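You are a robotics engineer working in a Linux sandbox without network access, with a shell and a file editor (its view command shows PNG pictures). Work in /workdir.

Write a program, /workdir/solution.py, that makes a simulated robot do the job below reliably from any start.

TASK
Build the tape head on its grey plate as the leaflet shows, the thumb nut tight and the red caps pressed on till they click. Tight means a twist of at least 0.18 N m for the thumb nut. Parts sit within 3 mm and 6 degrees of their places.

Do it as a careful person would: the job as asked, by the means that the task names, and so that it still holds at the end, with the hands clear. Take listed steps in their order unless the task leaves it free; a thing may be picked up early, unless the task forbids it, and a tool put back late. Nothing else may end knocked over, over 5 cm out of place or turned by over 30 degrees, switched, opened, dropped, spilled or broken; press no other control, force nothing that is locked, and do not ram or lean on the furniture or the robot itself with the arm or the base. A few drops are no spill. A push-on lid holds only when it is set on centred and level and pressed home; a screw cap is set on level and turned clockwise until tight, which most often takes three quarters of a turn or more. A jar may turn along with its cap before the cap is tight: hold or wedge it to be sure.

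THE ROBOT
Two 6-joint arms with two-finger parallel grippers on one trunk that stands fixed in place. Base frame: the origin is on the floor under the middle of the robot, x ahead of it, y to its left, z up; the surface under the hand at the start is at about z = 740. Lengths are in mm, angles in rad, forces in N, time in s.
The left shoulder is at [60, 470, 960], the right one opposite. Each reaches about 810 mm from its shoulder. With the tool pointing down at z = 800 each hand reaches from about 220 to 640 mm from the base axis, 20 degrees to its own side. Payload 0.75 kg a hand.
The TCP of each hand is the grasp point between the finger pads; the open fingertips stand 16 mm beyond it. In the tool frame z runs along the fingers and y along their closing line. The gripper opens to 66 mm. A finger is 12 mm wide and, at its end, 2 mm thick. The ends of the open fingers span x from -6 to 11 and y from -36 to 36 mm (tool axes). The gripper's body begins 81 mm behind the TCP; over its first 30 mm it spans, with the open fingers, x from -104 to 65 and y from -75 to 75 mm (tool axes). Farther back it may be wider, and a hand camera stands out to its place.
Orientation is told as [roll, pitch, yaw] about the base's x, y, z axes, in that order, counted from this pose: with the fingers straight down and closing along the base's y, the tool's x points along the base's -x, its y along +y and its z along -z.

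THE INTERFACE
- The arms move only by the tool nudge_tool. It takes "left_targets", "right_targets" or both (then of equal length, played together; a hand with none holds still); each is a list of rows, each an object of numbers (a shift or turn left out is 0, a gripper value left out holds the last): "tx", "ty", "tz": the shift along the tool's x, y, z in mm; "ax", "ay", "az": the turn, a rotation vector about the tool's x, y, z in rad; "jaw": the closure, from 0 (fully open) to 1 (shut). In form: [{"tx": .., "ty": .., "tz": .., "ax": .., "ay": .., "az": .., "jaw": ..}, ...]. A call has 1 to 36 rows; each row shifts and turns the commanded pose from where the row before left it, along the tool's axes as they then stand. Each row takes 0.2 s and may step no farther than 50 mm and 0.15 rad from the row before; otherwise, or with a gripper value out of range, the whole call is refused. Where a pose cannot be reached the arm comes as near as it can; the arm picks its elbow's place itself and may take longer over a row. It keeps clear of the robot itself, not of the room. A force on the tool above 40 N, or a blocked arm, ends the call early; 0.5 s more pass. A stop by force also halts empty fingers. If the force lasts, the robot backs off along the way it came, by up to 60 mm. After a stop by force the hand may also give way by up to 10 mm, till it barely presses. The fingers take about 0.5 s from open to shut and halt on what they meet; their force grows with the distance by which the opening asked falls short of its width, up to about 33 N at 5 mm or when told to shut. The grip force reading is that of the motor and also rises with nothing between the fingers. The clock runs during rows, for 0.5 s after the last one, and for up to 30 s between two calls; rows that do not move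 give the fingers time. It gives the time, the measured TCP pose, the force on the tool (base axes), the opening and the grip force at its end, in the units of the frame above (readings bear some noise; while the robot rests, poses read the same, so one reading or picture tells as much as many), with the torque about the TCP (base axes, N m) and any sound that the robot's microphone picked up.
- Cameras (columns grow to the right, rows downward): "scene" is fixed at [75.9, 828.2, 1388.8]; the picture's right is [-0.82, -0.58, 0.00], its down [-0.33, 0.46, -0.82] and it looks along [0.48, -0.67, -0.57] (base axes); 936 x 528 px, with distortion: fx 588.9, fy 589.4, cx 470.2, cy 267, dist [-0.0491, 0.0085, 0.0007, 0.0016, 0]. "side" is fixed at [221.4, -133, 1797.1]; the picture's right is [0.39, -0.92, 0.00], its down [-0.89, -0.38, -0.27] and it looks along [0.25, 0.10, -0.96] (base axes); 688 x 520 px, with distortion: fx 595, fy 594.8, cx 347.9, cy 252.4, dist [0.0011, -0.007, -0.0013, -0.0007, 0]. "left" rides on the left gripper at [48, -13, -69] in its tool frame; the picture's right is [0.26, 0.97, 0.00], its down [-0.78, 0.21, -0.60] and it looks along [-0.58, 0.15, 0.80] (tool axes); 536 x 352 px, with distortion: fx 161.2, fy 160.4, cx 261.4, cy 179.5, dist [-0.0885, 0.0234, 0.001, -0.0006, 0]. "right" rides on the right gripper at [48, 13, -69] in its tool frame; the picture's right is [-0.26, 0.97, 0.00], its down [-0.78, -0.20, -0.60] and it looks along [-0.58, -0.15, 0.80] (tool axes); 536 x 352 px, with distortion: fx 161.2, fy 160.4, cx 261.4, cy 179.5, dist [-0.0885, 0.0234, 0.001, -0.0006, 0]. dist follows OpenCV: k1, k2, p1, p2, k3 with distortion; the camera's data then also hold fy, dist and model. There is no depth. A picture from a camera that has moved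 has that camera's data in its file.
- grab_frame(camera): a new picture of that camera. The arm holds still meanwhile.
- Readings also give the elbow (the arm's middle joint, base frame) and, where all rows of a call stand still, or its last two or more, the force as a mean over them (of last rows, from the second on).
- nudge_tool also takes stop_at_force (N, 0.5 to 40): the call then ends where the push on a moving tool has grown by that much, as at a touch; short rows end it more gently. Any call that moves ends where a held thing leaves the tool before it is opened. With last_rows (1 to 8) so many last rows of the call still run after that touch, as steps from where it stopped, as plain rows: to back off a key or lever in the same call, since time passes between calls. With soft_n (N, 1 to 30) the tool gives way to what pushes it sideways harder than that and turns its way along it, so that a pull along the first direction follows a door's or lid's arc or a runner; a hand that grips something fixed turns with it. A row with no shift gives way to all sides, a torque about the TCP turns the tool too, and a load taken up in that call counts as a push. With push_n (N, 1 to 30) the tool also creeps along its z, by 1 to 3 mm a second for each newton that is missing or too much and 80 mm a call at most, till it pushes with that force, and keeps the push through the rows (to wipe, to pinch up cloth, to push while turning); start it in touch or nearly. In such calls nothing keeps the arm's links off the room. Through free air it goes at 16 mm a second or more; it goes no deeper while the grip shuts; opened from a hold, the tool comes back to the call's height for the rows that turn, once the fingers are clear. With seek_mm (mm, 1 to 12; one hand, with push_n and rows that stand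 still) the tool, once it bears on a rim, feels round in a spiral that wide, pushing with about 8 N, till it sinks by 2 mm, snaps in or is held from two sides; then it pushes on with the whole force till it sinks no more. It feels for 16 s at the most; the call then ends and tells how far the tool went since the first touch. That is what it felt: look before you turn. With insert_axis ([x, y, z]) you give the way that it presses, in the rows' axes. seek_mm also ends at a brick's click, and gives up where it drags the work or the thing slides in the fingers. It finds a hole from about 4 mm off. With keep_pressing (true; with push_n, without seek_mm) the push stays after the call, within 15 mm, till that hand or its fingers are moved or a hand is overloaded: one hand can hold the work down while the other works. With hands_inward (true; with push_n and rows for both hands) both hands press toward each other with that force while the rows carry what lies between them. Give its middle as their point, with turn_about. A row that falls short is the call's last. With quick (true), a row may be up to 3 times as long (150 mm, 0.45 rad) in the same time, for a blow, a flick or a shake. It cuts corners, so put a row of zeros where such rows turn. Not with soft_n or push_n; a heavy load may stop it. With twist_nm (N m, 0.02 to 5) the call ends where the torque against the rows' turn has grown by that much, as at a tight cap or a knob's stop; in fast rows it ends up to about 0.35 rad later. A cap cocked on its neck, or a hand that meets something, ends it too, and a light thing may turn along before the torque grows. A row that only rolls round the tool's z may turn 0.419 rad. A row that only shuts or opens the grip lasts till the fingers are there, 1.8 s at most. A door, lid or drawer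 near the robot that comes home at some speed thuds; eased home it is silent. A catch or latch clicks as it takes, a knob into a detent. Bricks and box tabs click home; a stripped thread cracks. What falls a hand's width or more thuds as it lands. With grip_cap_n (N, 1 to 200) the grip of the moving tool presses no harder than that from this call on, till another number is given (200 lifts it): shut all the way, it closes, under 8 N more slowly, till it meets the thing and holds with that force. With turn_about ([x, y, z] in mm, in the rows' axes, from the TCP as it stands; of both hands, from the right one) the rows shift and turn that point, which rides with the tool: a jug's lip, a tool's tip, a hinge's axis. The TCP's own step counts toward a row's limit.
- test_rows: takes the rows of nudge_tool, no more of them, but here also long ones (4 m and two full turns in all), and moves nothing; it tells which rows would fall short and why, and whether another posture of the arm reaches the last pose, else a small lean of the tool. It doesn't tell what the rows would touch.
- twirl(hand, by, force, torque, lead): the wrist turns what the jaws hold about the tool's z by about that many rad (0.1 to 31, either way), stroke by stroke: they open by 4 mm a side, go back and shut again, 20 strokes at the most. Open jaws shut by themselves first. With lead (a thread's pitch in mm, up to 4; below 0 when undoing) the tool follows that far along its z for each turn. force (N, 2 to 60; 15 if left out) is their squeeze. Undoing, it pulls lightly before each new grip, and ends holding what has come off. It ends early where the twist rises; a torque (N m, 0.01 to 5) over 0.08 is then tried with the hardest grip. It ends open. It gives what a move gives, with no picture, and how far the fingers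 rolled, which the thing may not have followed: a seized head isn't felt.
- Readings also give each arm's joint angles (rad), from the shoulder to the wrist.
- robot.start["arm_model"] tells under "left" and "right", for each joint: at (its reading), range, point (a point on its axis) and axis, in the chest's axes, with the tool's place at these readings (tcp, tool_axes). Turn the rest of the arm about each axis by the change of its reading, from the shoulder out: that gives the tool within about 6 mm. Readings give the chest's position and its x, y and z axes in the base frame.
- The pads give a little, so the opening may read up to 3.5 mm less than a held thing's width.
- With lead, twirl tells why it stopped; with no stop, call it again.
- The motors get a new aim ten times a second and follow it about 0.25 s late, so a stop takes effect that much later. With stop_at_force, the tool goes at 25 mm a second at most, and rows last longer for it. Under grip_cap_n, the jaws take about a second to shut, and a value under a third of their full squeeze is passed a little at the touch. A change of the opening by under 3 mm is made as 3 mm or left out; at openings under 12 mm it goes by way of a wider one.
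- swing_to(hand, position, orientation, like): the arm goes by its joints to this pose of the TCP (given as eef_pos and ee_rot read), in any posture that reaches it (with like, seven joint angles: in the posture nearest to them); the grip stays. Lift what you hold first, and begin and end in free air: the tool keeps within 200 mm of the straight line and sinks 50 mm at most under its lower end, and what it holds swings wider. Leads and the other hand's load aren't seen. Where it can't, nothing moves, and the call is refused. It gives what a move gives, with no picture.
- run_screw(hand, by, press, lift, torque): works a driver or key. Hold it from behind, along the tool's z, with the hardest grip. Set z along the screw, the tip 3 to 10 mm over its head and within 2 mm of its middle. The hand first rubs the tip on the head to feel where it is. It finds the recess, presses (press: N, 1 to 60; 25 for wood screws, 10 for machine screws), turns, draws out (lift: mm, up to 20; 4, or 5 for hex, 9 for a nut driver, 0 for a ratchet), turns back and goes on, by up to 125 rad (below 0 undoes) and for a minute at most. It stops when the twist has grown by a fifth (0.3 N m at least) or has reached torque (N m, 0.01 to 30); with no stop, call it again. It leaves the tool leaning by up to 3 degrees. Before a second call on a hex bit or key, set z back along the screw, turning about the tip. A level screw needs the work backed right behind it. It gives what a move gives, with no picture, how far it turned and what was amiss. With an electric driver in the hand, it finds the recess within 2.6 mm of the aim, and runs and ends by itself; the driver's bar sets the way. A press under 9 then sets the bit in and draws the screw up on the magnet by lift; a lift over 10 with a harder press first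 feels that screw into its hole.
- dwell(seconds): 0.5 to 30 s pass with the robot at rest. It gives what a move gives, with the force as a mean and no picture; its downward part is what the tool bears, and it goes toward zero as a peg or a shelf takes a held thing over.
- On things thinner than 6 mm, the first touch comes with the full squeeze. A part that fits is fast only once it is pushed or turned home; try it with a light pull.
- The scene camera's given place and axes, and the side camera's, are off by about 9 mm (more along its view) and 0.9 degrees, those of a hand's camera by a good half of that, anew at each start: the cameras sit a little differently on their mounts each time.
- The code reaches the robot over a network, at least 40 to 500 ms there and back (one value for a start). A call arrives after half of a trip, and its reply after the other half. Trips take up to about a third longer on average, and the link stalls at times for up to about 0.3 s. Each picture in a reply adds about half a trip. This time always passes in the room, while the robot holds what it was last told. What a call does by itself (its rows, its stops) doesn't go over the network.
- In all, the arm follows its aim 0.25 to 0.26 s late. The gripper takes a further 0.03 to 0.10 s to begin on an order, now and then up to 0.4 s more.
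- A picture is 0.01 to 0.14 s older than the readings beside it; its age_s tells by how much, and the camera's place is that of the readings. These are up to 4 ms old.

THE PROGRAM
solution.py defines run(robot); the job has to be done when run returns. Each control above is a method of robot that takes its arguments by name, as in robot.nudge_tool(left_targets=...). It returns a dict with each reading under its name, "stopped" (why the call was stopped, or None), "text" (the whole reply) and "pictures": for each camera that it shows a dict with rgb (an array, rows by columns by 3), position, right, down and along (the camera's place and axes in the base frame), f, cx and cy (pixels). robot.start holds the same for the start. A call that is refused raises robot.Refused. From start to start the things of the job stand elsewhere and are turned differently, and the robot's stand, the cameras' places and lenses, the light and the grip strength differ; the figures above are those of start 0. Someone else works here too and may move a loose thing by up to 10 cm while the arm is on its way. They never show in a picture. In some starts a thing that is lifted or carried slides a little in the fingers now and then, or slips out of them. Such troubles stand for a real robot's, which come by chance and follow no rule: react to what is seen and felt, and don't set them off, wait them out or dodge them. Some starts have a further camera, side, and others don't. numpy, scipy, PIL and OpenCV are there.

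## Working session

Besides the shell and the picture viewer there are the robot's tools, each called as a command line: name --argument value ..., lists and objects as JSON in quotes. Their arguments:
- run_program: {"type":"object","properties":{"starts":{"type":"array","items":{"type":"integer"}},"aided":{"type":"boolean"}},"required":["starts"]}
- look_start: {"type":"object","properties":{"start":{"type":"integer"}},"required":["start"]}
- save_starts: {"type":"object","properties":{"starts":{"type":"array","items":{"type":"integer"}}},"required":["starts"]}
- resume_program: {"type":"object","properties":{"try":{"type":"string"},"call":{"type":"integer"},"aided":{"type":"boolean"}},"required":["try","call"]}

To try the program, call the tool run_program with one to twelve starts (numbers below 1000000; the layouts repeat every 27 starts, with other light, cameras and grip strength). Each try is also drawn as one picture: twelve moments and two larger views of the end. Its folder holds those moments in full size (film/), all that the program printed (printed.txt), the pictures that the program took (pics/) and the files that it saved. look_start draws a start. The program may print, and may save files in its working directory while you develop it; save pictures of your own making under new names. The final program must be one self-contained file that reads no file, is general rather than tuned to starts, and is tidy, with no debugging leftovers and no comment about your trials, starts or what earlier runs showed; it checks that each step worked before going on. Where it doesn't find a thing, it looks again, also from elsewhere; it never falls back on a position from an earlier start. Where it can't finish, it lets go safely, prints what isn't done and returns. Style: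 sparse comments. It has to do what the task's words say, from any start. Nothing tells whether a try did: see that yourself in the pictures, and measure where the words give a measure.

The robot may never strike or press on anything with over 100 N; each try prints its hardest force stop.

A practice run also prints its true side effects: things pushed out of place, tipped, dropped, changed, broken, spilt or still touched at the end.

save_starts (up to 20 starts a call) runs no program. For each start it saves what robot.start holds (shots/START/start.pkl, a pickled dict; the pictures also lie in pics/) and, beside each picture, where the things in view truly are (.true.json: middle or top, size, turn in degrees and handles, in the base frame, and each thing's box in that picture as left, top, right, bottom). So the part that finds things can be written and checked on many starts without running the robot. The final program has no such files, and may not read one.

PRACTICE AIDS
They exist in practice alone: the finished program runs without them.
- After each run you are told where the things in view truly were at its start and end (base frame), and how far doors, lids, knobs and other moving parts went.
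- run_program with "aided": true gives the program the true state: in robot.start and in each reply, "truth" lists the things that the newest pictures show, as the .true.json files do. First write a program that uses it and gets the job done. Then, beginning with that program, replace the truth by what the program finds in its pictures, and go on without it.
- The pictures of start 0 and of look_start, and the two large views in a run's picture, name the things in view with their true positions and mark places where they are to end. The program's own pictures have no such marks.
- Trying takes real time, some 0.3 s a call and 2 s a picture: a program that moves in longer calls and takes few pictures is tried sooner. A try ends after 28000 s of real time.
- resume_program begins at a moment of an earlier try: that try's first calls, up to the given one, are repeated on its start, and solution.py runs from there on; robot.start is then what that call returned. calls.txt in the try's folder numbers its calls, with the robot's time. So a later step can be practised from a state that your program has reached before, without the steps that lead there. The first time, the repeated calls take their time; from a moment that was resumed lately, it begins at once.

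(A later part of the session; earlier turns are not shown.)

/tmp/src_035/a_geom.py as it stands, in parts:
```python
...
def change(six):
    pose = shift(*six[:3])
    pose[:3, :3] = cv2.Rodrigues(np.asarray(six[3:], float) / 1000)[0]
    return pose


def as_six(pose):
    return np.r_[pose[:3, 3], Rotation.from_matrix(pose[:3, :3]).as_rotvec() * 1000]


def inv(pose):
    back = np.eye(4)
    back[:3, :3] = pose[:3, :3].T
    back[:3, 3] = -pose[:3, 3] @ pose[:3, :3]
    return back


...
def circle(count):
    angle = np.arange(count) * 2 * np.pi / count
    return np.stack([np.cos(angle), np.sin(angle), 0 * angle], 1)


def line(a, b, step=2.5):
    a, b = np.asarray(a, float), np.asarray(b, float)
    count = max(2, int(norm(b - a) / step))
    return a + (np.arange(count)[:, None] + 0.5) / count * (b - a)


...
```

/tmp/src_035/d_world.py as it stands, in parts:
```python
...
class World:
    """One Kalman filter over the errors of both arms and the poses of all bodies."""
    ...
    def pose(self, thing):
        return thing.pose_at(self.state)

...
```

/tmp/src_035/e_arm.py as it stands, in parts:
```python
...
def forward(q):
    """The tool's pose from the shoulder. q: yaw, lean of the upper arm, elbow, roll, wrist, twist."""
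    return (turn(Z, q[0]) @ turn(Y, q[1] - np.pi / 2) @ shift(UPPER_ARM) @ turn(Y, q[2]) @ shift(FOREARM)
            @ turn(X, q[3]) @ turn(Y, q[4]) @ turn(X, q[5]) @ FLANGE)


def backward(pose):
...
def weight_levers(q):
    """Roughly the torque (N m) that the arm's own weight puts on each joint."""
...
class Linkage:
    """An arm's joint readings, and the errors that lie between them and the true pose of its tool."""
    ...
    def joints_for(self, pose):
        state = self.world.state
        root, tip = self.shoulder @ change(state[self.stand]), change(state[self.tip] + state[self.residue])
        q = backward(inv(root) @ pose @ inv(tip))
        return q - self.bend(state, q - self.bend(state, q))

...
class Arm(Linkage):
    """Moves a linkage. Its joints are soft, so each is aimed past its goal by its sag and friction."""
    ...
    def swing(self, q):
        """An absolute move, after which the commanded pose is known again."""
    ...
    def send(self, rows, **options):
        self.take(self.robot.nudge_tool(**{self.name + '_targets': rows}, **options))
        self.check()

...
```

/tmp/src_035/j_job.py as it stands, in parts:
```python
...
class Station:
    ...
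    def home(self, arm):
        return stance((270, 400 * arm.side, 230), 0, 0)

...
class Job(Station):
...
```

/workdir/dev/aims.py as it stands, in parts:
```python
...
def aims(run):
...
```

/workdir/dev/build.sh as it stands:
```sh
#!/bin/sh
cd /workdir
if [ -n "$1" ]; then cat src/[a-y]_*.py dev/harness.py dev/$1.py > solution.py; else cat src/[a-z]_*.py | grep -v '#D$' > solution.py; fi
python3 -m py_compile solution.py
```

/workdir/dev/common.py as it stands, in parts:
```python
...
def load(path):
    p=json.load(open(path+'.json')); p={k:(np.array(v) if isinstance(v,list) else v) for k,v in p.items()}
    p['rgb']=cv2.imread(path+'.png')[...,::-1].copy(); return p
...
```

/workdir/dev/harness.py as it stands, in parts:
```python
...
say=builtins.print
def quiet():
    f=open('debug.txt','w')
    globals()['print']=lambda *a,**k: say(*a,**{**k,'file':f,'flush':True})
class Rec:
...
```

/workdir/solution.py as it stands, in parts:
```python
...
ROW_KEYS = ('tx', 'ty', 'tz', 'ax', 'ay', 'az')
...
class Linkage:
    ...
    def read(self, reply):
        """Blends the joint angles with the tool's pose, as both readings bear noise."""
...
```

```bash
cd /workdir/dev; cat logs.py; cat > t62.py <<'E'
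from lib import *
run,a,b=sys.argv[1],int(sys.argv[2]),int(sys.argv[3]); h=sys.argv[4] if len(sys.argv)>4 else 'left'
with open(f'/workdir/runs/{run}/log.pkl','rb') as f:
    src=open(f'/workdir/runs/{run}/solution.py').read(); i=int(src.split('\nN0=')[1].split()[0]) if '\nN0=' in src else 0; i-=1
    while i<b:
        n,k,r=pickle.load(f); i+=1
        if i<a: continue
        if n=='grab_frame': print(i,'frame',[(t['name'][:9],t['centre'],t['tilt']) for t in r.get('truth') or [] if t['name'] in('thumb nut','tape head plate')]); continue
        rows=k.get(h+'_targets') or []
        s=np.sum([[x.get(c,0) for c in ROW_KEYS] for x in rows],0) if rows else ''
        print(i,n[:5],len(rows),s,'pos',np.array(r[h+'_eef_pos']),'F',np.array(r[h+'_force']),'w',r[h+'_gripper_width'],'q',np.array2string(np.array(r[h+'_joint angles'])[[0,1,3,4,5,6]],precision=3))
E
python3 t62.py 036_start200 319 330; python3 t62.py 036_start200 368 386
```

```text
import pickle
def stream(p):
    out=[]
    with open(p,'rb') as f:
        while True:
            try: out.append(pickle.load(f))
            except EOFError: break
    return out
319 frame [('thumb nut', [536.0, 142.0, 871.0], 0), ('tape head', [535.0, 78.0, 789.0], 0)]
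320 nudge 6 [ 4.4  -7.03 15.54  0.01  0.01  0.  ] pos [532.4 139.6 871. ] F [1.  0.2 2.2] w 28.9 q [ 0.635  0.805  0.955 -0.077  1.262  0.031]
321 nudge 3 [-3.66  1.75  1.52  0.   -0.01  0.  ] pos [532.4 138.1 864.8] F [-12.7   7.6   1. ] w 28.9 q [ 0.635  0.82   0.948 -0.073  1.258  0.021]
322 nudge 2 [ -3.68   3.1  -16.41  -0.01  -0.03  -0.01] pos [534.  139.1 864.8] F [ 3.5 -3.1 -4.7] w 28.9 q [ 0.635  0.819  0.948 -0.079  1.255  0.028]
323 frame [('thumb nut', [534.0, 138.0, 852.0], 0), ('tape head', [535.0, 78.0, 789.0], 0)]
324 nudge 2 [ 1.94 -1.1   8.69  0.01  0.01  0.  ] pos [535.2 137.8 863.5] F [ 6.9 -6.2 -1.5] w 28.9 q [ 0.634  0.819  0.956 -0.073  1.237  0.026]
325 nudge 2 [ 3.41 -0.76  5.43 -0.    0.02  0.  ] pos [534.7 139.2 861.8] F [ 9.1 -6.7 -1. ] w 28.9 q [ 0.634  0.817  0.963 -0.077  1.234  0.026]
326 nudge 2 [-0.24 -0.94  4.49  0.    0.01 -0.  ] pos [534.2 139.2 862.6] F [-13.5   9.9  -0.8] w 28.9 q [ 0.634  0.819  0.958 -0.077  1.243  0.026]
327 nudge 2 [-4.01  0.49 -8.94  0.   -0.02 -0.  ] pos [536.  137.5 865.4] F [ 0.3 -0.3 -0.9] w 28.9 q [ 0.634  0.82   0.946 -0.073  1.246  0.026]
328 nudge 2 [-1.45  0.57 -7.26 -0.   -0.01  0.  ] pos [536.9 136.9 865.6] F [ 8.2 -5.2 -1.8] w 28.9 q [ 0.634  0.82   0.948 -0.073  1.237  0.021]
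329 nudge 5 [ -6.81   2.41 -30.39  -0.    -0.01  -0.01] pos [536.1 137.4 892. ] F [ 1.2 -1.1 -6.3] w 28.9 q [ 0.634  0.796  0.904 -0.072  1.307  0.019]
330 frame [('thumb nut', [536.0, 136.0, 879.0], 1), ('tape head', [535.0, 78.0, 789.0], 0)]
368 frame [('thumb nut', [535.0, 138.0, 842.0], 0), ('tape head', [535.0, 78.0, 789.0], 0)]
369 nudge 13 [-5.27 -3.45  2.29 -0.13 -0.   -0.99] pos [534.6 137.8 877.1] F [ 17.4 -12.   -0.7] w 50.3 q [ 0.634  0.813  0.918 -0.07   1.29   0.019]
370 nudge 1 [0 0 0 0 0 0] pos [534.5 137.9 877.6] F [12.5 -9.2 -1. ] w 46.3 q [ 0.635  0.812  0.92  -0.073  1.29   0.023]
371 nudge 6 [ 0.    0.    0.    0.    0.   -2.28] pos [533.8 138.1 876.8] F [ 7.6 -5.1 -2.8] w 46.3 q [ 0.635  0.808  0.929 -0.07   1.281  2.293]
372 frame [('thumb nut', [535.0, 138.0, 842.0], 0), ('tape head', [535.0, 78.0, 789.0], 0)]
373 nudge 9 [-3.42  1.57 40.98 -0.13 -0.11 -0.01] pos [536.8 139.  849.7] F [-16.1  10.7  -0.5] w 46.3 q [ 0.628  0.995  0.658 -0.063  1.503  2.3  ]
374 nudge 2 [ 0.86  2.74  3.84 -0.01 -0.01  0.01] pos [536.2 139.5 846.4] F [-15.7  12.   -1.4] w 46.3 q [ 0.628  1.019  0.62  -0.063  1.536  2.293]
375 nudge 2 [  2.89  -5.04 -20.32   0.04   0.03  -0.  ] pos [538.4 138.1 850.6] F [ 18.6 -12.8  -0.9] w 46.3 q [ 0.63   1.005  0.635 -0.072  1.513  2.292]
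376 nudge 2 [-4.81  5.46 21.54 -0.04 -0.03 -0.  ] pos [534.4 139.9 846.9] F [-8.2  6.   0.9] w 46.3 q [ 0.63   1.004  0.651 -0.066  1.518  2.295]
377 nudge 2 [-1.67  2.22  4.02 -0.01 -0.01  0.  ] pos [532.7 141.  844.2] F [-0.1  0.   2.1] w 46.3 q [ 0.63   1.007  0.653 -0.066  1.524  2.295]
378 nudge 3 [-0.5   0.46 -0.02 -0.   -0.    0.  ] pos [530.7 142.5 842. ] F [-17.5  11.7  -1.5] w 46.3 q [ 0.63   1.019  0.637 -0.066  1.546  2.295]
379 nudge 8 [ -5.85   2.05 -59.32   0.02   0.02  -0.01] pos [518.8 144.6 858.2] F [-17.5  11.1 -28.4] w 46.7 q [ 0.639  1.014  0.595 -0.061  1.651  2.295]
380 frame [('thumb nut', [526.0, 134.0, 852.0], 3), ('tape head', [529.0, 78.0, 796.0], 3)]
381 nudge 25 [-9.6  -2.78  6.77  0.13 -0.1   2.29] pos [518.  149.3 848.1] F [-7.6  4.2 -2.7] w 46.7 q [ 0.634  1.002  0.654 -0.065  1.611  1.988]
382 swing 0  pos [518.8 149.9 847.3] F [10.1 -6.9  0.5] w 46.3 q [ 0.632  1.     0.66  -0.065  1.606  1.988]
383 nudge 7 [ -2.65   3.17 -55.38   0.02   0.01  -0.  ] pos [513.  154.  847.6] F [ 7.7 -5.7 -0.2] w 46.3 q [ 0.634  1.018  0.63  -0.066  1.663  1.984]
384 swing 0  pos [513.2 153.8 846.4] F [-6.6  5.  -2.1] w 46.3 q [ 0.634  1.018  0.632 -0.066  1.658  1.984]
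385 nudge 7 [ -5.08   4.66 -55.79   0.03   0.02  -0.  ] pos [513.1 153.5 889.8] F [ 8.  -5.5 -5.1] w 46.3 q [ 0.632  0.991  0.539 -0.063  1.765  1.974]
386 frame [('thumb nut', [514.0, 143.0, 842.0], 0), ('tape head', [521.0, 84.0, 789.0], 0)]
```

```bash
cd /workdir; grep -B4 "TROUBLE Stopped('the hand does" runs/036_start180/debug.txt | grep -v '^   try\|^   load\|^     held\|score' | cut -c1-150; grep -n 'CHECKPOINT\|^PLAN\|TROUBLE' runs/036_start180/debug.txt | grep -B2 'does not get' | cut -c1-120; sed -n 210,319p runs/036_start173/debug.txt | grep 'regrip\|stroke\|stopped\|look\|check\|seated' | sed 's/ plate:.* nut:/ nut:/; s/ sleeve.*//; s/ roll:.*//' | cut -c1-130 | tail -48
```

```text
CHECKPOINT 255 thumb nut t 408.9 363.6
PLAN thumb nut 2.5 right 0.0 False 0.876733235494673 (array([362.7, -60. ]), np.float64(0.0)) 0.9348301014999133
259 look right [-0.26  0.43  0.18 -0.31  0.84  0.96] plate:161/0.68 leaflet:3/1.00 wall:2/0.94 roller:65/0.97 hub:13/0.24 sleeve:6/0.54 roll:12/0.78 r
262 look right [-0.16  0.16  0.41 -0.17  0.4   1.9 ] plate:206/0.72 leaflet:0/0.00 roller:58/0.90 hub:12/0.14 roll:14/0.61 roller:34/1.00 nut:38/1.00 
TROUBLE Stopped('the hand does not get to its place')
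--
521 look right [ 0.34  0.   -0.01  0.23  1.16  0.45] plate:85/0.92 leaflet:67/0.45 roller:41/0.73 roller:66/0.52 hub:45/0.41 roll:38/0.82 roller:86/0.
TROUBLE Stopped('the hand does not get to its place')
198:CHECKPOINT 255 thumb nut t 408.9 363.6
199:PLAN thumb nut 2.5 right 0.0 False 0.876733235494673 (array([362.7, -60. ]), np.float64(0.0)) 0.9348301014999133
202:TROUBLE Stopped('the hand does not get to its place')
--
322:CHECKPOINT 501 guide roller t 799.0 739.7
323:PLAN guide roller 0.9 right 0.45 False -0.16883977991817878 None 0.7745772198142897
335:TROUBLE Stopped('the hand does not get to its place')
329 look left [ 0.09 -0.67  0.12 -2.16 -0.9  -2.16] nut:37/1.00
seated [ 0.09 -0.09  0.15  0.74  0.32 -0.  ] 37 1.00
333 look left [-0.3   0.69  0.07 -1.87  0.13 -1.65] nut:50/1.00 roller:77/1.00
regrip [-1.52  0.99 -4.7 ] 91.75503096236892 [-8.98 -9.22 -2.37] 0.43837435572810785
stroke 0.028915588103949744 [-5.61  0.34  9.32] 26.2 [-1.6 -0.8 -0.8]
344 look left [ 0.1   0.56  0.91 -1.11 -0.74 -0.97] nut:40/0.09 roller:33/1.00
regrip [-0.28 -0.02 -0.5 ] 91.70536021608505 [-4.58  0.12  0.49] 0.4312091588558694
stroke 0.018222597414415335 [ 1.4   1.49 12.56] 28.1 [-5.5  3.2  4.7]
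353 look left [ 0.12  0.34  0.31 -0.58  0.05 -0.53] nut:40/0.09 roller:35/0.97
regrip [-0.1   0.64  0.99] 91.7067977442038 [ 1.31  2.91 -1.13] 0.4484365622366471
stroke 0.052283909753953695 [-0.23  1.09 13.93] 28.1 [-11.7   8.6  -0.1]
364 look left [ 0.16  0.07  0.42  0.16  0.   -1.1 ] nut:40/0.09 roller:36/1.00
regrip [-0.07 -0.1   0.89] 91.71236701874524 [ 0.08  1.01 -0.39] 0.4359286347703231
stroke 0.05394391924146212 [ 0.86  1.59 14.77] 28.1 [-14.1   8.4  -8.1]
371 look left [-0.32  0.11  0.12 -0.03 -0.15  0.63] nut:40/0.18 roller:37/1.00
regrip [ 0.77 -0.36  2.21] 91.71936444682149 [3.6  2.25 1.72] 0.42708989253655244
stroke 0.06486061485377961 [ 2.55  1.96 16.45] 27.7 [-17.   12.1  -7.2]
382 look left [ 0.17  0.01  0.   -0.03  0.38 -0.62] nut:38/0.12 roller:41/0.97
regrip [-0.57  0.84 -3.93] 91.72177045617215 [-1.79 -2.42 -1.04] 0.44826459710412664
stroke 0.03310443611627116 [-0.73  0.97 10.22] 28.1 [-16.1  11.6  -0.2]
393 look left [ 0.01  0.08  0.08 -0.11  0.1  -0.01] nut:40/0.06 roller:35/1.00
regrip [1.74 0.45 1.7 ] 91.72334031915672 [ 4.27  0.1  -0.06] 0.4226117966180378
stroke 0.03013666438899276 [ 2.55  2.17 15.56] 28.1 [-12.    8.4  -4. ]
404 look left [-0.12  0.14  0.35 -1.75  0.75 -1.29] nut:38/0.34 roller:37/1.00
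regrip [ 0.03 -0.36 -1.97] 91.179354302346 [0.53 4.6  1.7 ] 0.4463057916589491
stroke 0.04894045978642812 [ 1.14  2.07 12.28] 28.1 [-1.9  1.5 -0.2]
415 look left [ 0.01  0.02  0.15 -0.43 -0.11 -0.29] nut:40/0.21 roller:33/1.00
regrip [ 1.79 -1.    1.15] 90.17633476755796 [10.38  9.76  1.28] 0.448695920970362
   <423 nudge_tool> stops so far: 1, the hardest at 40 N | stopped in row 12 (left hand): the force on the tool passed its limit a
426 look left [-0.27 -0.5   0.26 -0.51 -2.18  0.75] nut:38/0.12
regrip [ 0.17 -0.36  0.86] 90.13055835916252 [ 2.2 -0.3  2.5] 0.46444427382580006
check 0.18 0.06 28.9
check 0.21 0.13 28.9
check 0.06 0.15 28.5
check 0.14 0.15 28.1
check 0.17 0.15 28.1
check 0.22 0.18 28.1
check 0.29 0.23 28.1
check 0.30 0.27 28.1
442 look left [ 0.07 -0.25 -0.26  2.98  2.03 -1.05] nut:40/0.27 roller:34/1.00
regrip [ 0.19  0.41 -0.47] 90.13798586294185 [ 1.06 -2.87 -2.55] 0.4710259659132882
   <447 nudge_tool> stops so far: 1, the hardest at 40 N | stopped in row 3 (left hand): the torque grew by the amount asked; the 
450 look left [-0.22  0.35  0.1   0.03 -0.24  0.01] nut:40/0.58 roller:15/1.00
regrip [-0.12  0.24 -0.18] 85.38029591062622 [ 5.82  2.97 -4.9 ] 0.5026706340933548
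check 0.25 0.08 28.1
check 0.43 0.23 28.1
check 0.45 0.38 28.1
check 0.51 0.47 28.1
```

```bash
cd /workdir/dev; python3 t62.py 036_start180 259 271 right | cut -c1-200; python3 t62.py 036_start180 517 529 right | cut -c1-200; python3 crop.py 036_start173 'thumb nut' 333 353 404 450; cat crop.py | head -20
```

```text
259 frame [('thumb nut', [341.0, -134.0, 748.0], 0), ('tape head', [485.0, 78.0, 789.0], 0)]
260 nudge 7 [ 1.29 -7.61 24.29  0.01 -0.    0.01] pos [ 343.3 -135.2  784. ] F [-1.2 -0.4  3.4] w 50.4 q [0.864 0.578 1.702 0.016 0.878 0.002]
261 nudge 5 [ 0.74  4.59 13.33 -0.   -0.   -0.  ] pos [ 341.8 -134.6  770.4] F [1.3 0.5 3.9] w 50.4 q [0.867 0.602 1.716 0.016 0.831 0.005]
262 frame [('thumb nut', [341.0, -134.0, 748.0], 0), ('tape head', [485.0, 78.0, 789.0], 0)]
263 nudge 3 [-2.42 -0.14  3.2  -0.   -0.    0.  ] pos [ 342.5 -133.2  766.8] F [ 0.5 -0.7  3.1] w 50.4 q [0.867 0.609 1.716 0.016 0.815 0.007]
264 nudge 3 [ 3.27 -0.43  3.99 -0.    0.02 -0.  ] pos [ 340.  -135.4  763.1] F [-2.3 -1.9  2.9] w 50.4 q [0.867 0.618 1.716 0.017 0.824 0.005]
265 nudge 2 [-2.64 -0.35  0.35  0.   -0.01  0.  ] pos [ 340.3 -135.   762. ] F [-1.1 -1.3  3.3] w 50.4 q [0.867 0.62  1.716 0.017 0.819 0.009]
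266 nudge 2 [-1.64  0.18 -4.57  0.   -0.01 -0.01] pos [ 340.3 -135.2  762. ] F [-3.9 -4.6 -0.1] w 50.4 q [0.867 0.62  1.716 0.017 0.82  0.01 ]
267 nudge 2 [-1.52  0.07 -0.72 -0.   -0.01 -0.  ] pos [ 341.9 -133.3  764.6] F [-4.6 -5.9  0.9] w 50.4 q [0.867 0.62  1.705 0.017 0.829 0.003]
268 nudge 2 [ 5.96 -0.12  4.03  0.    0.01  0.01] pos [ 338.7 -136.5  760.9] F [ 4.1  4.3 -0.8] w 50.4 q [0.867 0.621 1.721 0.021 0.82  0.   ]
269 nudge 12 [ -1.28   1.03 -88.29  -0.    -0.01  -0.01] pos [ 337.4 -139.   837.3] F [ 1.6  0.8 -5.9] w 50.4 q [0.866 0.463 1.691 0.017 1.019 0.007]
270 frame [('thumb nut', [341.0, -134.0, 748.0], 0), ('tape head', [485.0, 78.0, 789.0], 0)]
271 nudge 9 [ 5.72 -0.92 42.83  0.   -0.14  0.01] pos [ 340.2 -135.7  806.2] F [-5.3 -5.4  2.4] w 50.4 q [0.867 0.452 1.847 0.023 0.703 0.009]
517 frame [('thumb nut', [485.0, 138.0, 834.0], 0), ('tape head', [485.0, 78.0, 789.0], 0)]
518 nudge 5 [ 0.24  6.44  2.24 -0.01 -0.02 -0.01] pos [520.8 -22.1 862. ] F [6.9 6.2 0.4] w 23.8 q [0.766 0.853 0.951 0.023 0.894 0.   ]
519 nudge 5 [ 9.61 -1.22 13.05  0.01  0.02  0.  ] pos [520.2 -24.6 852.2] F [-3.7 -4.1  0.9] w 23.8 q [0.766 0.86  0.97  0.012 0.874 0.012]
520 nudge 2 [ 0.91  1.95  1.86 -0.01 -0.   -0.  ] pos [518.9 -23.4 852. ] F [-1.9 -1.3  3. ] w 23.8 q [0.768 0.86  0.97  0.014 0.874 0.009]
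521 frame [('thumb nut', [485.0, 138.0, 834.0], 0), ('tape head', [485.0, 78.0, 789.0], 0)]
522 nudge 2 [ 1.13 -3.96  2.87  0.   -0.    0.01] pos [518.8 -22.5 850.2] F [1.4 0.9 3.1] w 23.8 q [0.77  0.862 0.974 0.016 0.866 0.007]
523 nudge 2 [-1.01 -0.92 -1.27  0.   -0.01  0.  ] pos [518.6 -23.  848.1] F [2.7 3.2 2.8] w 23.8 q [0.768 0.862 0.983 0.016 0.859 0.01 ]
524 nudge 2 [-1.74  0.48 -1.28 -0.    0.   -0.  ] pos [518.4 -22.9 847.9] F [-5.9 -5.6  0. ] w 23.8 q [0.768 0.864 0.983 0.017 0.859 0.01 ]
525 nudge 2 [-3.4  -0.84 -4.4   0.   -0.01 -0.  ] pos [518.7 -24.3 847.8] F [-7.9 -6.3 -1.7] w 23.8 q [0.766 0.864 0.981 0.017 0.862 0.007]
526 nudge 2 [-4.58  3.69 -2.01 -0.   -0.02 -0.  ] pos [521.8 -21.5 850.6] F [ 3.9  3.9 -0.6] w 23.8 q [0.766 0.864 0.977 0.017 0.846 0.007]
527 nudge 7 [-21.44  -1.15 -41.85   0.    -0.01  -0.  ] pos [520.6 -23.1 882. ] F [ 3.   3.1 -5.7] w 23.8 q [0.766 0.831 0.927 0.017 0.942 0.007]
528 frame [('thumb nut', [485.0, 138.0, 834.0], 0), ('tape head', [485.0, 78.0, 789.0], 0)]
529 nudge 17 [134.98 -16.08  44.81  -0.18   0.02  -0.34] pos [ 482.9 -109.3  797.9] F [-7.4 -4.3  2.4] w 23.8 q [ 0.623  0.686  1.517  0.436  0.583 -0.841]
"""crop.py RUN NAME n n n ...: zoomed crops round a thing"""
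import sys; sys.path.insert(0,'/workdir/dev')
from lib import *
run,name=sys.argv[1:3]; tiles=[]
for n,W,A,V,T in scenes(run,set(map(int,sys.argv[3:]))):
    t=[t for t in T if name in t['name']]
    if not t: say(n,'not in view'); continue
    t=min(t,key=lambda t:norm(t['c']-A.tool0[:3,3])); c=carry(inv(A.cam0),t['c']); u=V.pixels(c); h=int(max(20,161*max(t['size'])*1.1/c[2]))
    im=cv2.getRectSubPix(np.clip(V.rgb,0,255).astype(np.uint8),(2*h,2*h),tuple(map(float,u)))[::-1,::-1,::-1]
    im=cv2.resize(im,(320,320),interpolation=cv2.INTER_CUBIC); cv2.putText(im,f"{n} tilt {t['tilt']}",(4,18),0,.6,(255,255,255),2); tiles.append(im)
while len(tiles)%4: tiles.append(np.zeros_like(tiles[0]))
cv2.imwrite('/tmp/m.png',np.vstack([np.hstack(tiles[i:i+4]) for i in range(0,len(tiles),4)]))
```

```bash
cd /workdir; python3 - <<'E'
import cv2,numpy as np
ims=[cv2.imread(f'runs/036_start173/o{n:04d}.jpg')[130:530,330:780] for n in (333,353,404,450)]
cv2.imwrite('/tmp/m.png',np.vstack([cv2.resize(cv2.imread('/tmp/m.png'),(1800,450)),np.hstack(ims)]))
E
```

```text
(no output)
```

View /tmp/m.png

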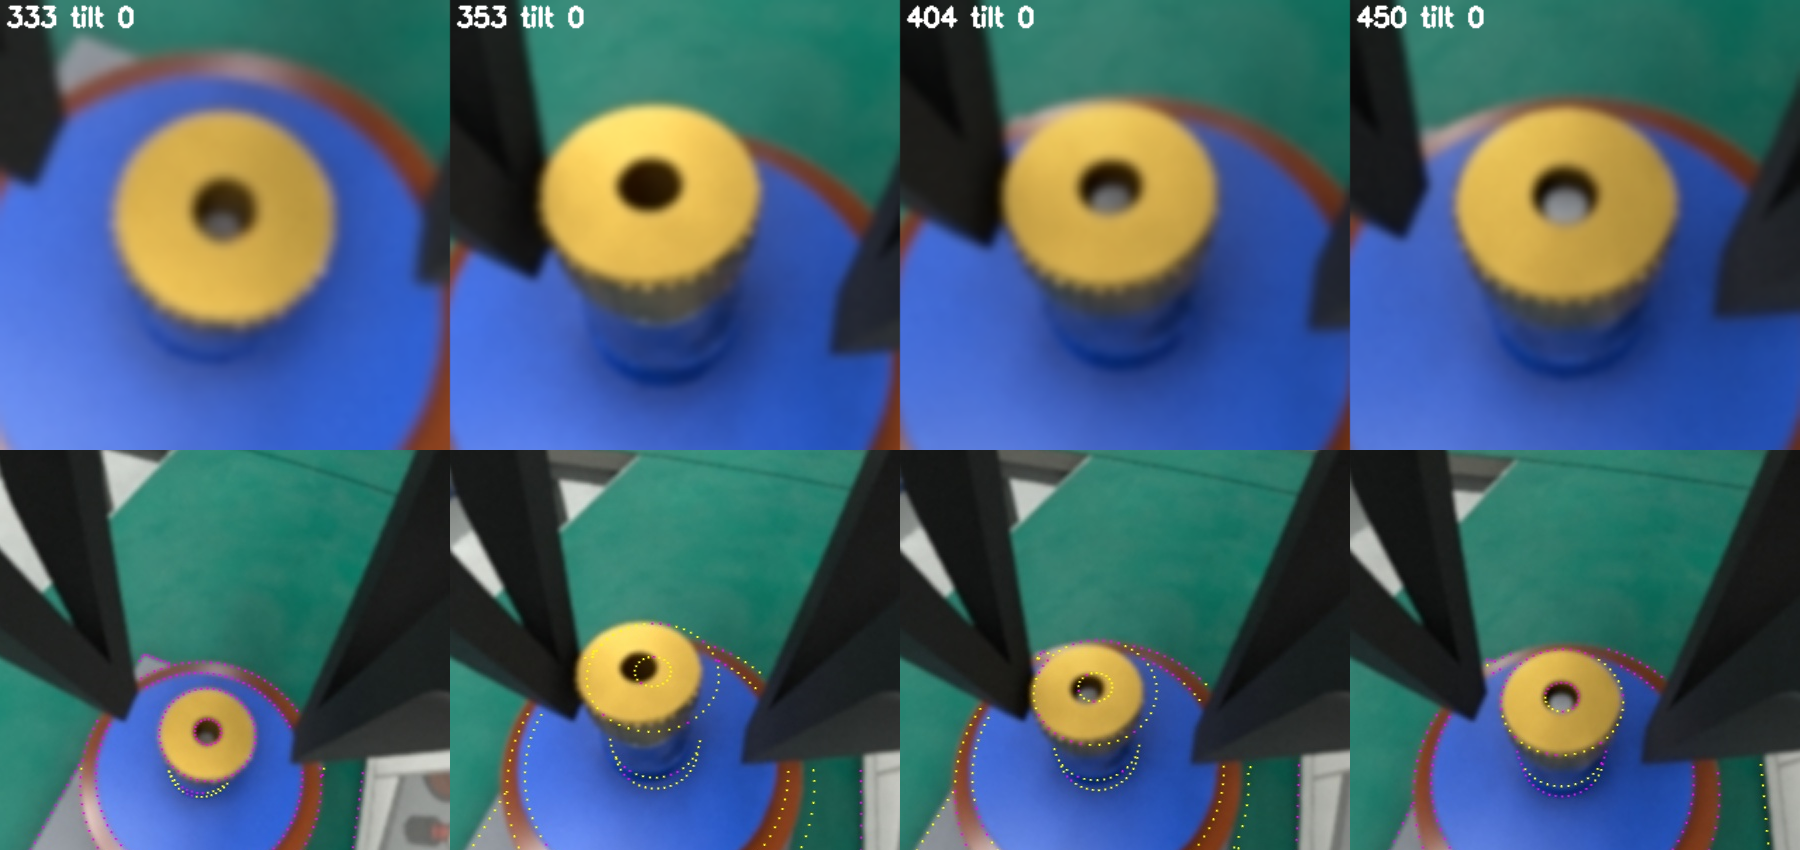

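```bash
cd /workdir/dev; cat aims.py | head -40; python3 -c "import matplotlib; print(matplotlib.__version__)"
```

```text
from lib import *
def told(r,h):
    t=shift(*r[h+'_eef_pos'])@shift(z=-BENCH); t[:3,:3]=Rotation.from_euler('xyz',r[h+'_ee_rot']).as_matrix()@DOWN[:3,:3]; return t
def aims(run):
    L=stream(f'/workdir/runs/{run}/log.pkl'); A={h:told(L[0][2],h) for h in('left','right')}
    for i,(n,k,r) in enumerate(L):
        if n=='swing_to':
            h=k['hand']; A[h]=told({h+'_eef_pos':k['position'],h+'_ee_rot':k['orientation']},h)
        elif n=='nudge_tool':
            h='left' if 'left_targets' in k else 'right'
            for row in k[h+'_targets']: A[h]=A[h]@change(np.array([row.get(x,0) for x in ROW_KEYS])*(1,1,1,1e3,1e3,1e3))
            if r['stopped']: A[h]=told(r,h)
        else: continue
        sh=inv(shift(60,470*(1 if h=='left' else -1),220))
        yield i,h,k,r,backward(sh@A[h]),backward(sh@told(r,h)),A[h],told(r,h)
if __name__=='__main__':
    a,b=int(sys.argv[2]),int(sys.argv[3])
    for i,h,k,r,qa,qm,A,T in aims(sys.argv[1]):
        if a<=i<=b: print(i,h[0],len(k.get(h+'_targets',[])),'at',T[:3,3].round(1),'aim-at',(A[:3,3]-T[:3,3]).round(0),'dq',((qa-qm+Arm.SAG*weight_levers(qm))*1000).round(0),'F',r[h+'_force'],'q',qm.round(2) if i in(a,b) else '', 'SHORT' if 'out of reach' in r['text'] else '')Traceback (most recent call last):
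  File "<string>", line 1, in <module>
    import matplotlib; print(matplotlib.__version__)
    ^^^^^^^^^^^^^^^^^
ModuleNotFoundError: No module named 'matplotlib'
```

```bash
cd /workdir/dev; cat > t63.py <<'E'
from aims import *
rows=[]
for run,h0 in (('036_start200','left'),('036_start180','right'),('036_start173','left'),('036_start181','left')):
    D=[]; last={}
    for i,h,k,r,qa,qm,A,T in aims(run):
        L=Linkage(World(),h); L.read(r); qm=L.q
        rowsk=k.get(h+'_targets',[])
        if h==h0 and h in last and rowsk and 'tx' in rowsk[0] and len(rowsk)<=3 and not r['stopped']:
            qa0,qm0=last[h]; D.append(np.r_[qa+Arm.SAG*weight_levers(qm)-qm0,qm-qm0,qa-qa0]*1000)
        last[h]=qa,qm
    D=np.array(D); tiles=[]
    for j in range(5):
        im=np.full((300,340,3),255,np.uint8); s=4
        for g in range(-40,41,10):
            c=(150,)*3 if g==0 else (225,)*3
            cv2.line(im,(170+g*s,0),(170+g*s,300),c); cv2.line(im,(0,150-g*s),(340,150-g*s),c)
        for d in D: cv2.circle(im,(int(170+d[j]*s),int(150-d[6+j]*s)),2,(0,0,255) if d[12+j]>0 else (255,0,0),-1)
        cv2.putText(im,f'{run[-3:]} j{j}',(4,16),0,.5,(0,0,0)); cv2.rectangle(im,(0,0),(339,299),(0,0,0)); tiles.append(im)
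    rows.append(np.hstack(tiles))
cv2.imwrite('/tmp/m.png',np.vstack(rows))
E
python3 t63.py
```

```text
(no output)
```

View /tmp/m.png

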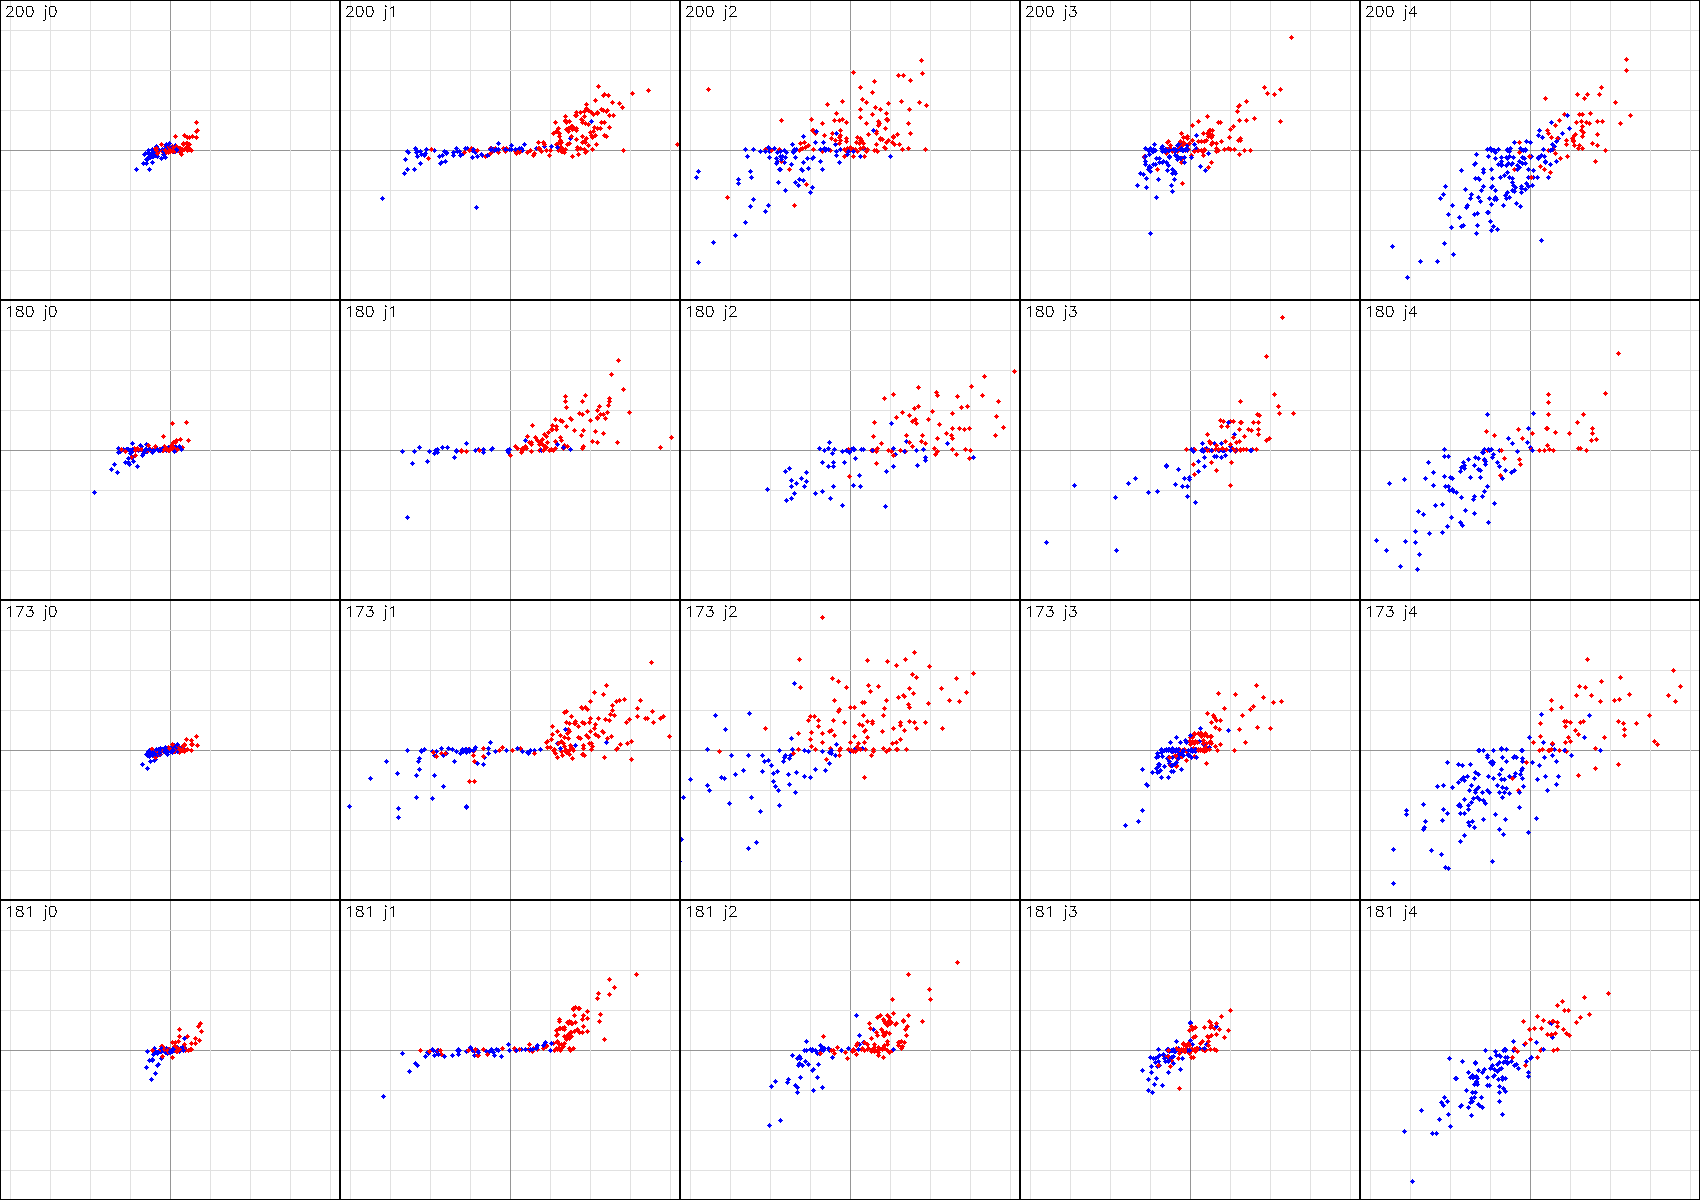

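```bash
cd /workdir/dev; cat > t64.py <<'E'
from aims import *
np.set_printoptions(precision=0,formatter={'float':lambda x:'%4.0f'%x})
run,a,b=sys.argv[1],int(sys.argv[2]),int(sys.argv[3]); last={}
for i,h,k,r,qa,qm,A,T in aims(run):
    L=Linkage(World(),h); L.read(r); qm=L.q
    if a<=i<=b and h in last:
        qa0,qm0=last[h]
        print(i,len(k.get(h+'_targets',[])),'daim',(qa-qa0)[:5]*1000,'moved',(qm-qm0)[:5]*1000,'lag',(qa+Arm.SAG*weight_levers(qm)-qm)[:5]*1000,'t %.1f'%r['time_s'])
    last[h]=qa,qm
    if i>b: break
E
python3 t64.py 036_start180 260 268; python3 t64.py 036_start180 518 526;  python3 t64.py 036_start200 320 328; python3 t64.py 036_start200 373 379
```

```text
260 7 daim [ -13   46   18   -9  -65] moved [ -10   45    7   -7  -54] lag [  -5    2   15   -2  -17] t 426.2
261 5 daim [   9   26    9    5  -38] moved [   3   24   14    0  -47] lag [   0    4   10    3   -8] t 427.9
263 3 daim [  -1   12   -9    1   -6] moved [   1    8    0   -0  -16] lag [  -1    8    1    5    2] t 429.6
264 3 daim [  -1   10   -2    2   11] moved [   0    9   -0    1    9] lag [  -2    9   -2    5    4] t 430.8
265 2 daim [  -0    2   -2   -1  -10] moved [  -0    2    0    0   -5] lag [  -3    9   -4    4   -1] t 431.9
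266 2 daim [   0   -9   -2   -1    5] moved [   0    0   -0   -0    1] lag [  -3   -0   -6    4    3] t 432.9
267 2 daim [  -0   -0   -2    1   -2] moved [  -0   -0  -11   -0    9] lag [  -3   -0    2    4   -8] t 433.9
268 2 daim [   0    2   15    0   -2] moved [  -0    1   16    4   -9] lag [  -2    1    1    1   -1] t 434.9
518 5 daim [   8  -11   34   11  -47] moved [  -0    1   22   18  -43] lag [  -0  -10   30    3  -20] t 831.6
519 5 daim [   1   18   16  -12  -16] moved [   0    7   19  -11  -20] lag [   1    1   26    3  -16] t 833.2
520 2 daim [   1    2    3    9   -5] moved [   2    0    0    2    0] lag [  -1    3   29   10  -22] t 834.2
522 2 daim [  -7    2    8    3  -14] moved [   1    2    4    2   -8] lag [  -8    3   33   10  -27] t 835.6
523 2 daim [  -2   -4    4    0   -5] moved [  -1   -1    8    0   -7] lag [  -9    0   28   10  -24] t 836.7
524 2 daim [   1    4  -15   -0   13] moved [   0    1   -0    1   -0] lag [  -8    3   14    9  -10] t 837.7
525 2 daim [  -1   -7   -3   -2    2] moved [  -2    0   -1   -0    4] lag [  -8   -5   13    7  -12] t 838.7
526 2 daim [   6   -3   -2    0  -14] moved [  -0    0   -4    0  -16] lag [  -2   -8   15    7  -11] t 839.7
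320 6 daim [  -8   14   29   -6  -29] moved [  -8   10   26    2  -33] lag [  -1   26  -26   -9   13] t 510.2
321 3 daim [   4    9  -13   -1   -8] moved [  -0   15   -7   -4   -4] lag [   3   20  -32   -5    9] t 511.4
322 2 daim [   2  -36   14    6  -10] moved [   1   -0    0    6   -3] lag [   4  -16  -18   -5    2] t 512.4
324 2 daim [   1   11    8   -6  -12] moved [   1   -1    8   -6  -18] lag [   3   -4  -17   -6    8] t 513.7
325 2 daim [  -2   10    0    4    8] moved [   0   -1    7    4   -3] lag [   1    7  -25   -6   19] t 514.7
326 2 daim [  -0   15  -13   -3    6] moved [  -0    1   -5   -0    9] lag [   2   20  -32   -9   16] t 515.7
327 2 daim [   1  -17    2   -2   -9] moved [   0    1  -12   -4    3] lag [   2    2  -19   -8    4] t 516.7
328 2 daim [  -1  -16    7    2   -4] moved [   0   -1    2    0   -9] lag [   1  -14  -13   -5    9] t 517.7
373 9 daim [   9  233 -317   -8  250] moved [   6  187 -271   -7  222] lag [   1   42  -69   -4   42] t 576.6
374 2 daim [  -6   12  -10    6   12] moved [   0   25  -38    0   33] lag [  -4   29  -41    2   21] t 577.6
375 2 daim [  -1  -37    5    3  -18] moved [  -2  -14   15    8  -23] lag [  -3    6  -51   -4   25] t 578.6
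376 2 daim [   5   40   -5   -6   19] moved [   0   -1   16   -5    5] lag [   1   47  -72   -5   39] t 579.6
377 2 daim [  -0    7    0    1   10] moved [  -0    3    2   -0    6] lag [   1   51  -74   -3   44] t 580.6
378 3 daim [   0    0   -0    0    3] moved [  -0   12  -16    0   22] lag [   1   39  -58   -3   25] t 581.8
379 8 daim [  -1  -71  -60   -1  105] moved [  -8   -5  -42   -5  105] lag [   8  -28  -76    1   25] t 584.0
```

```bash
cd /workdir; cat > dev/expS2.py <<'E'
def run(robot):
    quiet(); r=Rec(robot); J=Job(r); L,R=J.arms
    np.set_printoptions(formatter={'float':lambda x:'%4.0f'%x})
    R.swing(R.joints_for(J.home(R)))
    out=open('steps.txt','w')
    for tag,q in (('mid',(-0.8,0.6,1.2,0,1.34,0)),('far',(-0.63,1.0,0.5,0,1.64,0))):
        q=np.array(q,float); q[0]=-1.0 if tag=='mid' else -1.15
        L.swing(q-(0,0.3,0,0,-0.3,0)); base=L.aim; q0=backward(base); m0=L.q
        say(tag,L.pose[:3,3],file=out)
        for name,step,n in (('tx+',dict(tx=.5),14),('tx-',dict(tx=-.5),24),('rest',{},3),('tz+',dict(tz=.7),20),('tz-',dict(tz=-.7),30),('rest',{},3)):
            for i in range(n):
                L.aim=L.aim@change([step.get(k,0) for k in ROW_KEYS]); L.send([step or {'tx':0}])
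                say(name,'aim',(backward(L.aim)-q0)[[0,1,2,4]]*1000,'q',(L.q-m0)[[0,1,2,4]]*1000,'miss*10',as_six(inv(L.aim)@forward(L.q))[[0,2,4]]*(10,10,1),file=out,flush=True)
E
sh dev/build.sh expS2
```

```text
(no output)
```

run_program --starts '[200]' --aided true

```text
start 200: the program ran to its end; ended at 154 s after 191 calls; force stops 0; side effects: none; picture: runs/037_start200/film.png
truly, at the start (base frame, mm): brake ring middle [411.0, 214.0, 745.0], turned -165.0 degrees; reel hub middle [492.0, 365.0, 757.0], turned -74.0 degrees; amber tape roll middle [666.0, 418.0, 755.0], turned 32.0 degrees; clamp disc middle [633.0, -227.0, 748.0], turned -91.0 degrees; spacer sleeve middle [557.0, -103.0, 746.0], turned -75.0 degrees; guide roller middle [512.0, -256.0, 759.0], turned 144.0 degrees; pinch roller middle [397.0, 11.0, 759.0], turned 103.0 degrees; guide roller middle [417.0, -294.0, 759.0], turned 18.0 degrees; felt wiper middle [494.0, -319.0, 763.0], turned 11.0 degrees; thumb nut middle [460.0, -175.0, 748.0], turned -48.0 degrees; retaining cap middle [516.0, -89.0, 747.0], turned 6.0 degrees; retaining cap middle [710.0, -167.0, 747.0], turned -119.0 degrees; retaining cap middle [636.0, -339.0, 747.0], turned -15.0 degrees; red plug middle [319.0, -434.0, 746.0], turned -90.0 degrees; red lead middle [433.0, -450.0, 743.0]; red plug middle [319.0, -466.0, 746.0], turned -90.0 degrees
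truly, at the end (base frame, mm): brake ring middle [411.0, 214.0, 745.0], turned -165.0 degrees; reel hub middle [492.0, 365.0, 757.0], turned -74.0 degrees; amber tape roll middle [666.0, 418.0, 755.0], turned 32.0 degrees; clamp disc middle [633.0, -227.0, 748.0], turned -91.0 degrees; spacer sleeve middle [557.0, -103.0, 746.0], turned -75.0 degrees; guide roller middle [512.0, -256.0, 759.0], turned 144.0 degrees; pinch roller middle [397.0, 11.0, 759.0], turned 103.0 degrees; guide roller middle [417.0, -294.0, 759.0], turned 18.0 degrees; felt wiper middle [494.0, -319.0, 763.0], turned 11.0 degrees; thumb nut middle [460.0, -175.0, 748.0], turned -48.0 degrees; retaining cap middle [516.0, -89.0, 747.0], turned 6.0 degrees; retaining cap middle [710.0, -167.0, 747.0], turned -119.0 degrees; retaining cap middle [636.0, -339.0, 747.0], turned -15.0 degrees; red plug middle [319.0, -434.0, 746.0], turned -90.0 degrees; red plug middle [319.0, -466.0, 746.0], turned -90.0 degrees; purple plug middle [319.0, -499.0, 746.0], turned -90.0 degrees
```

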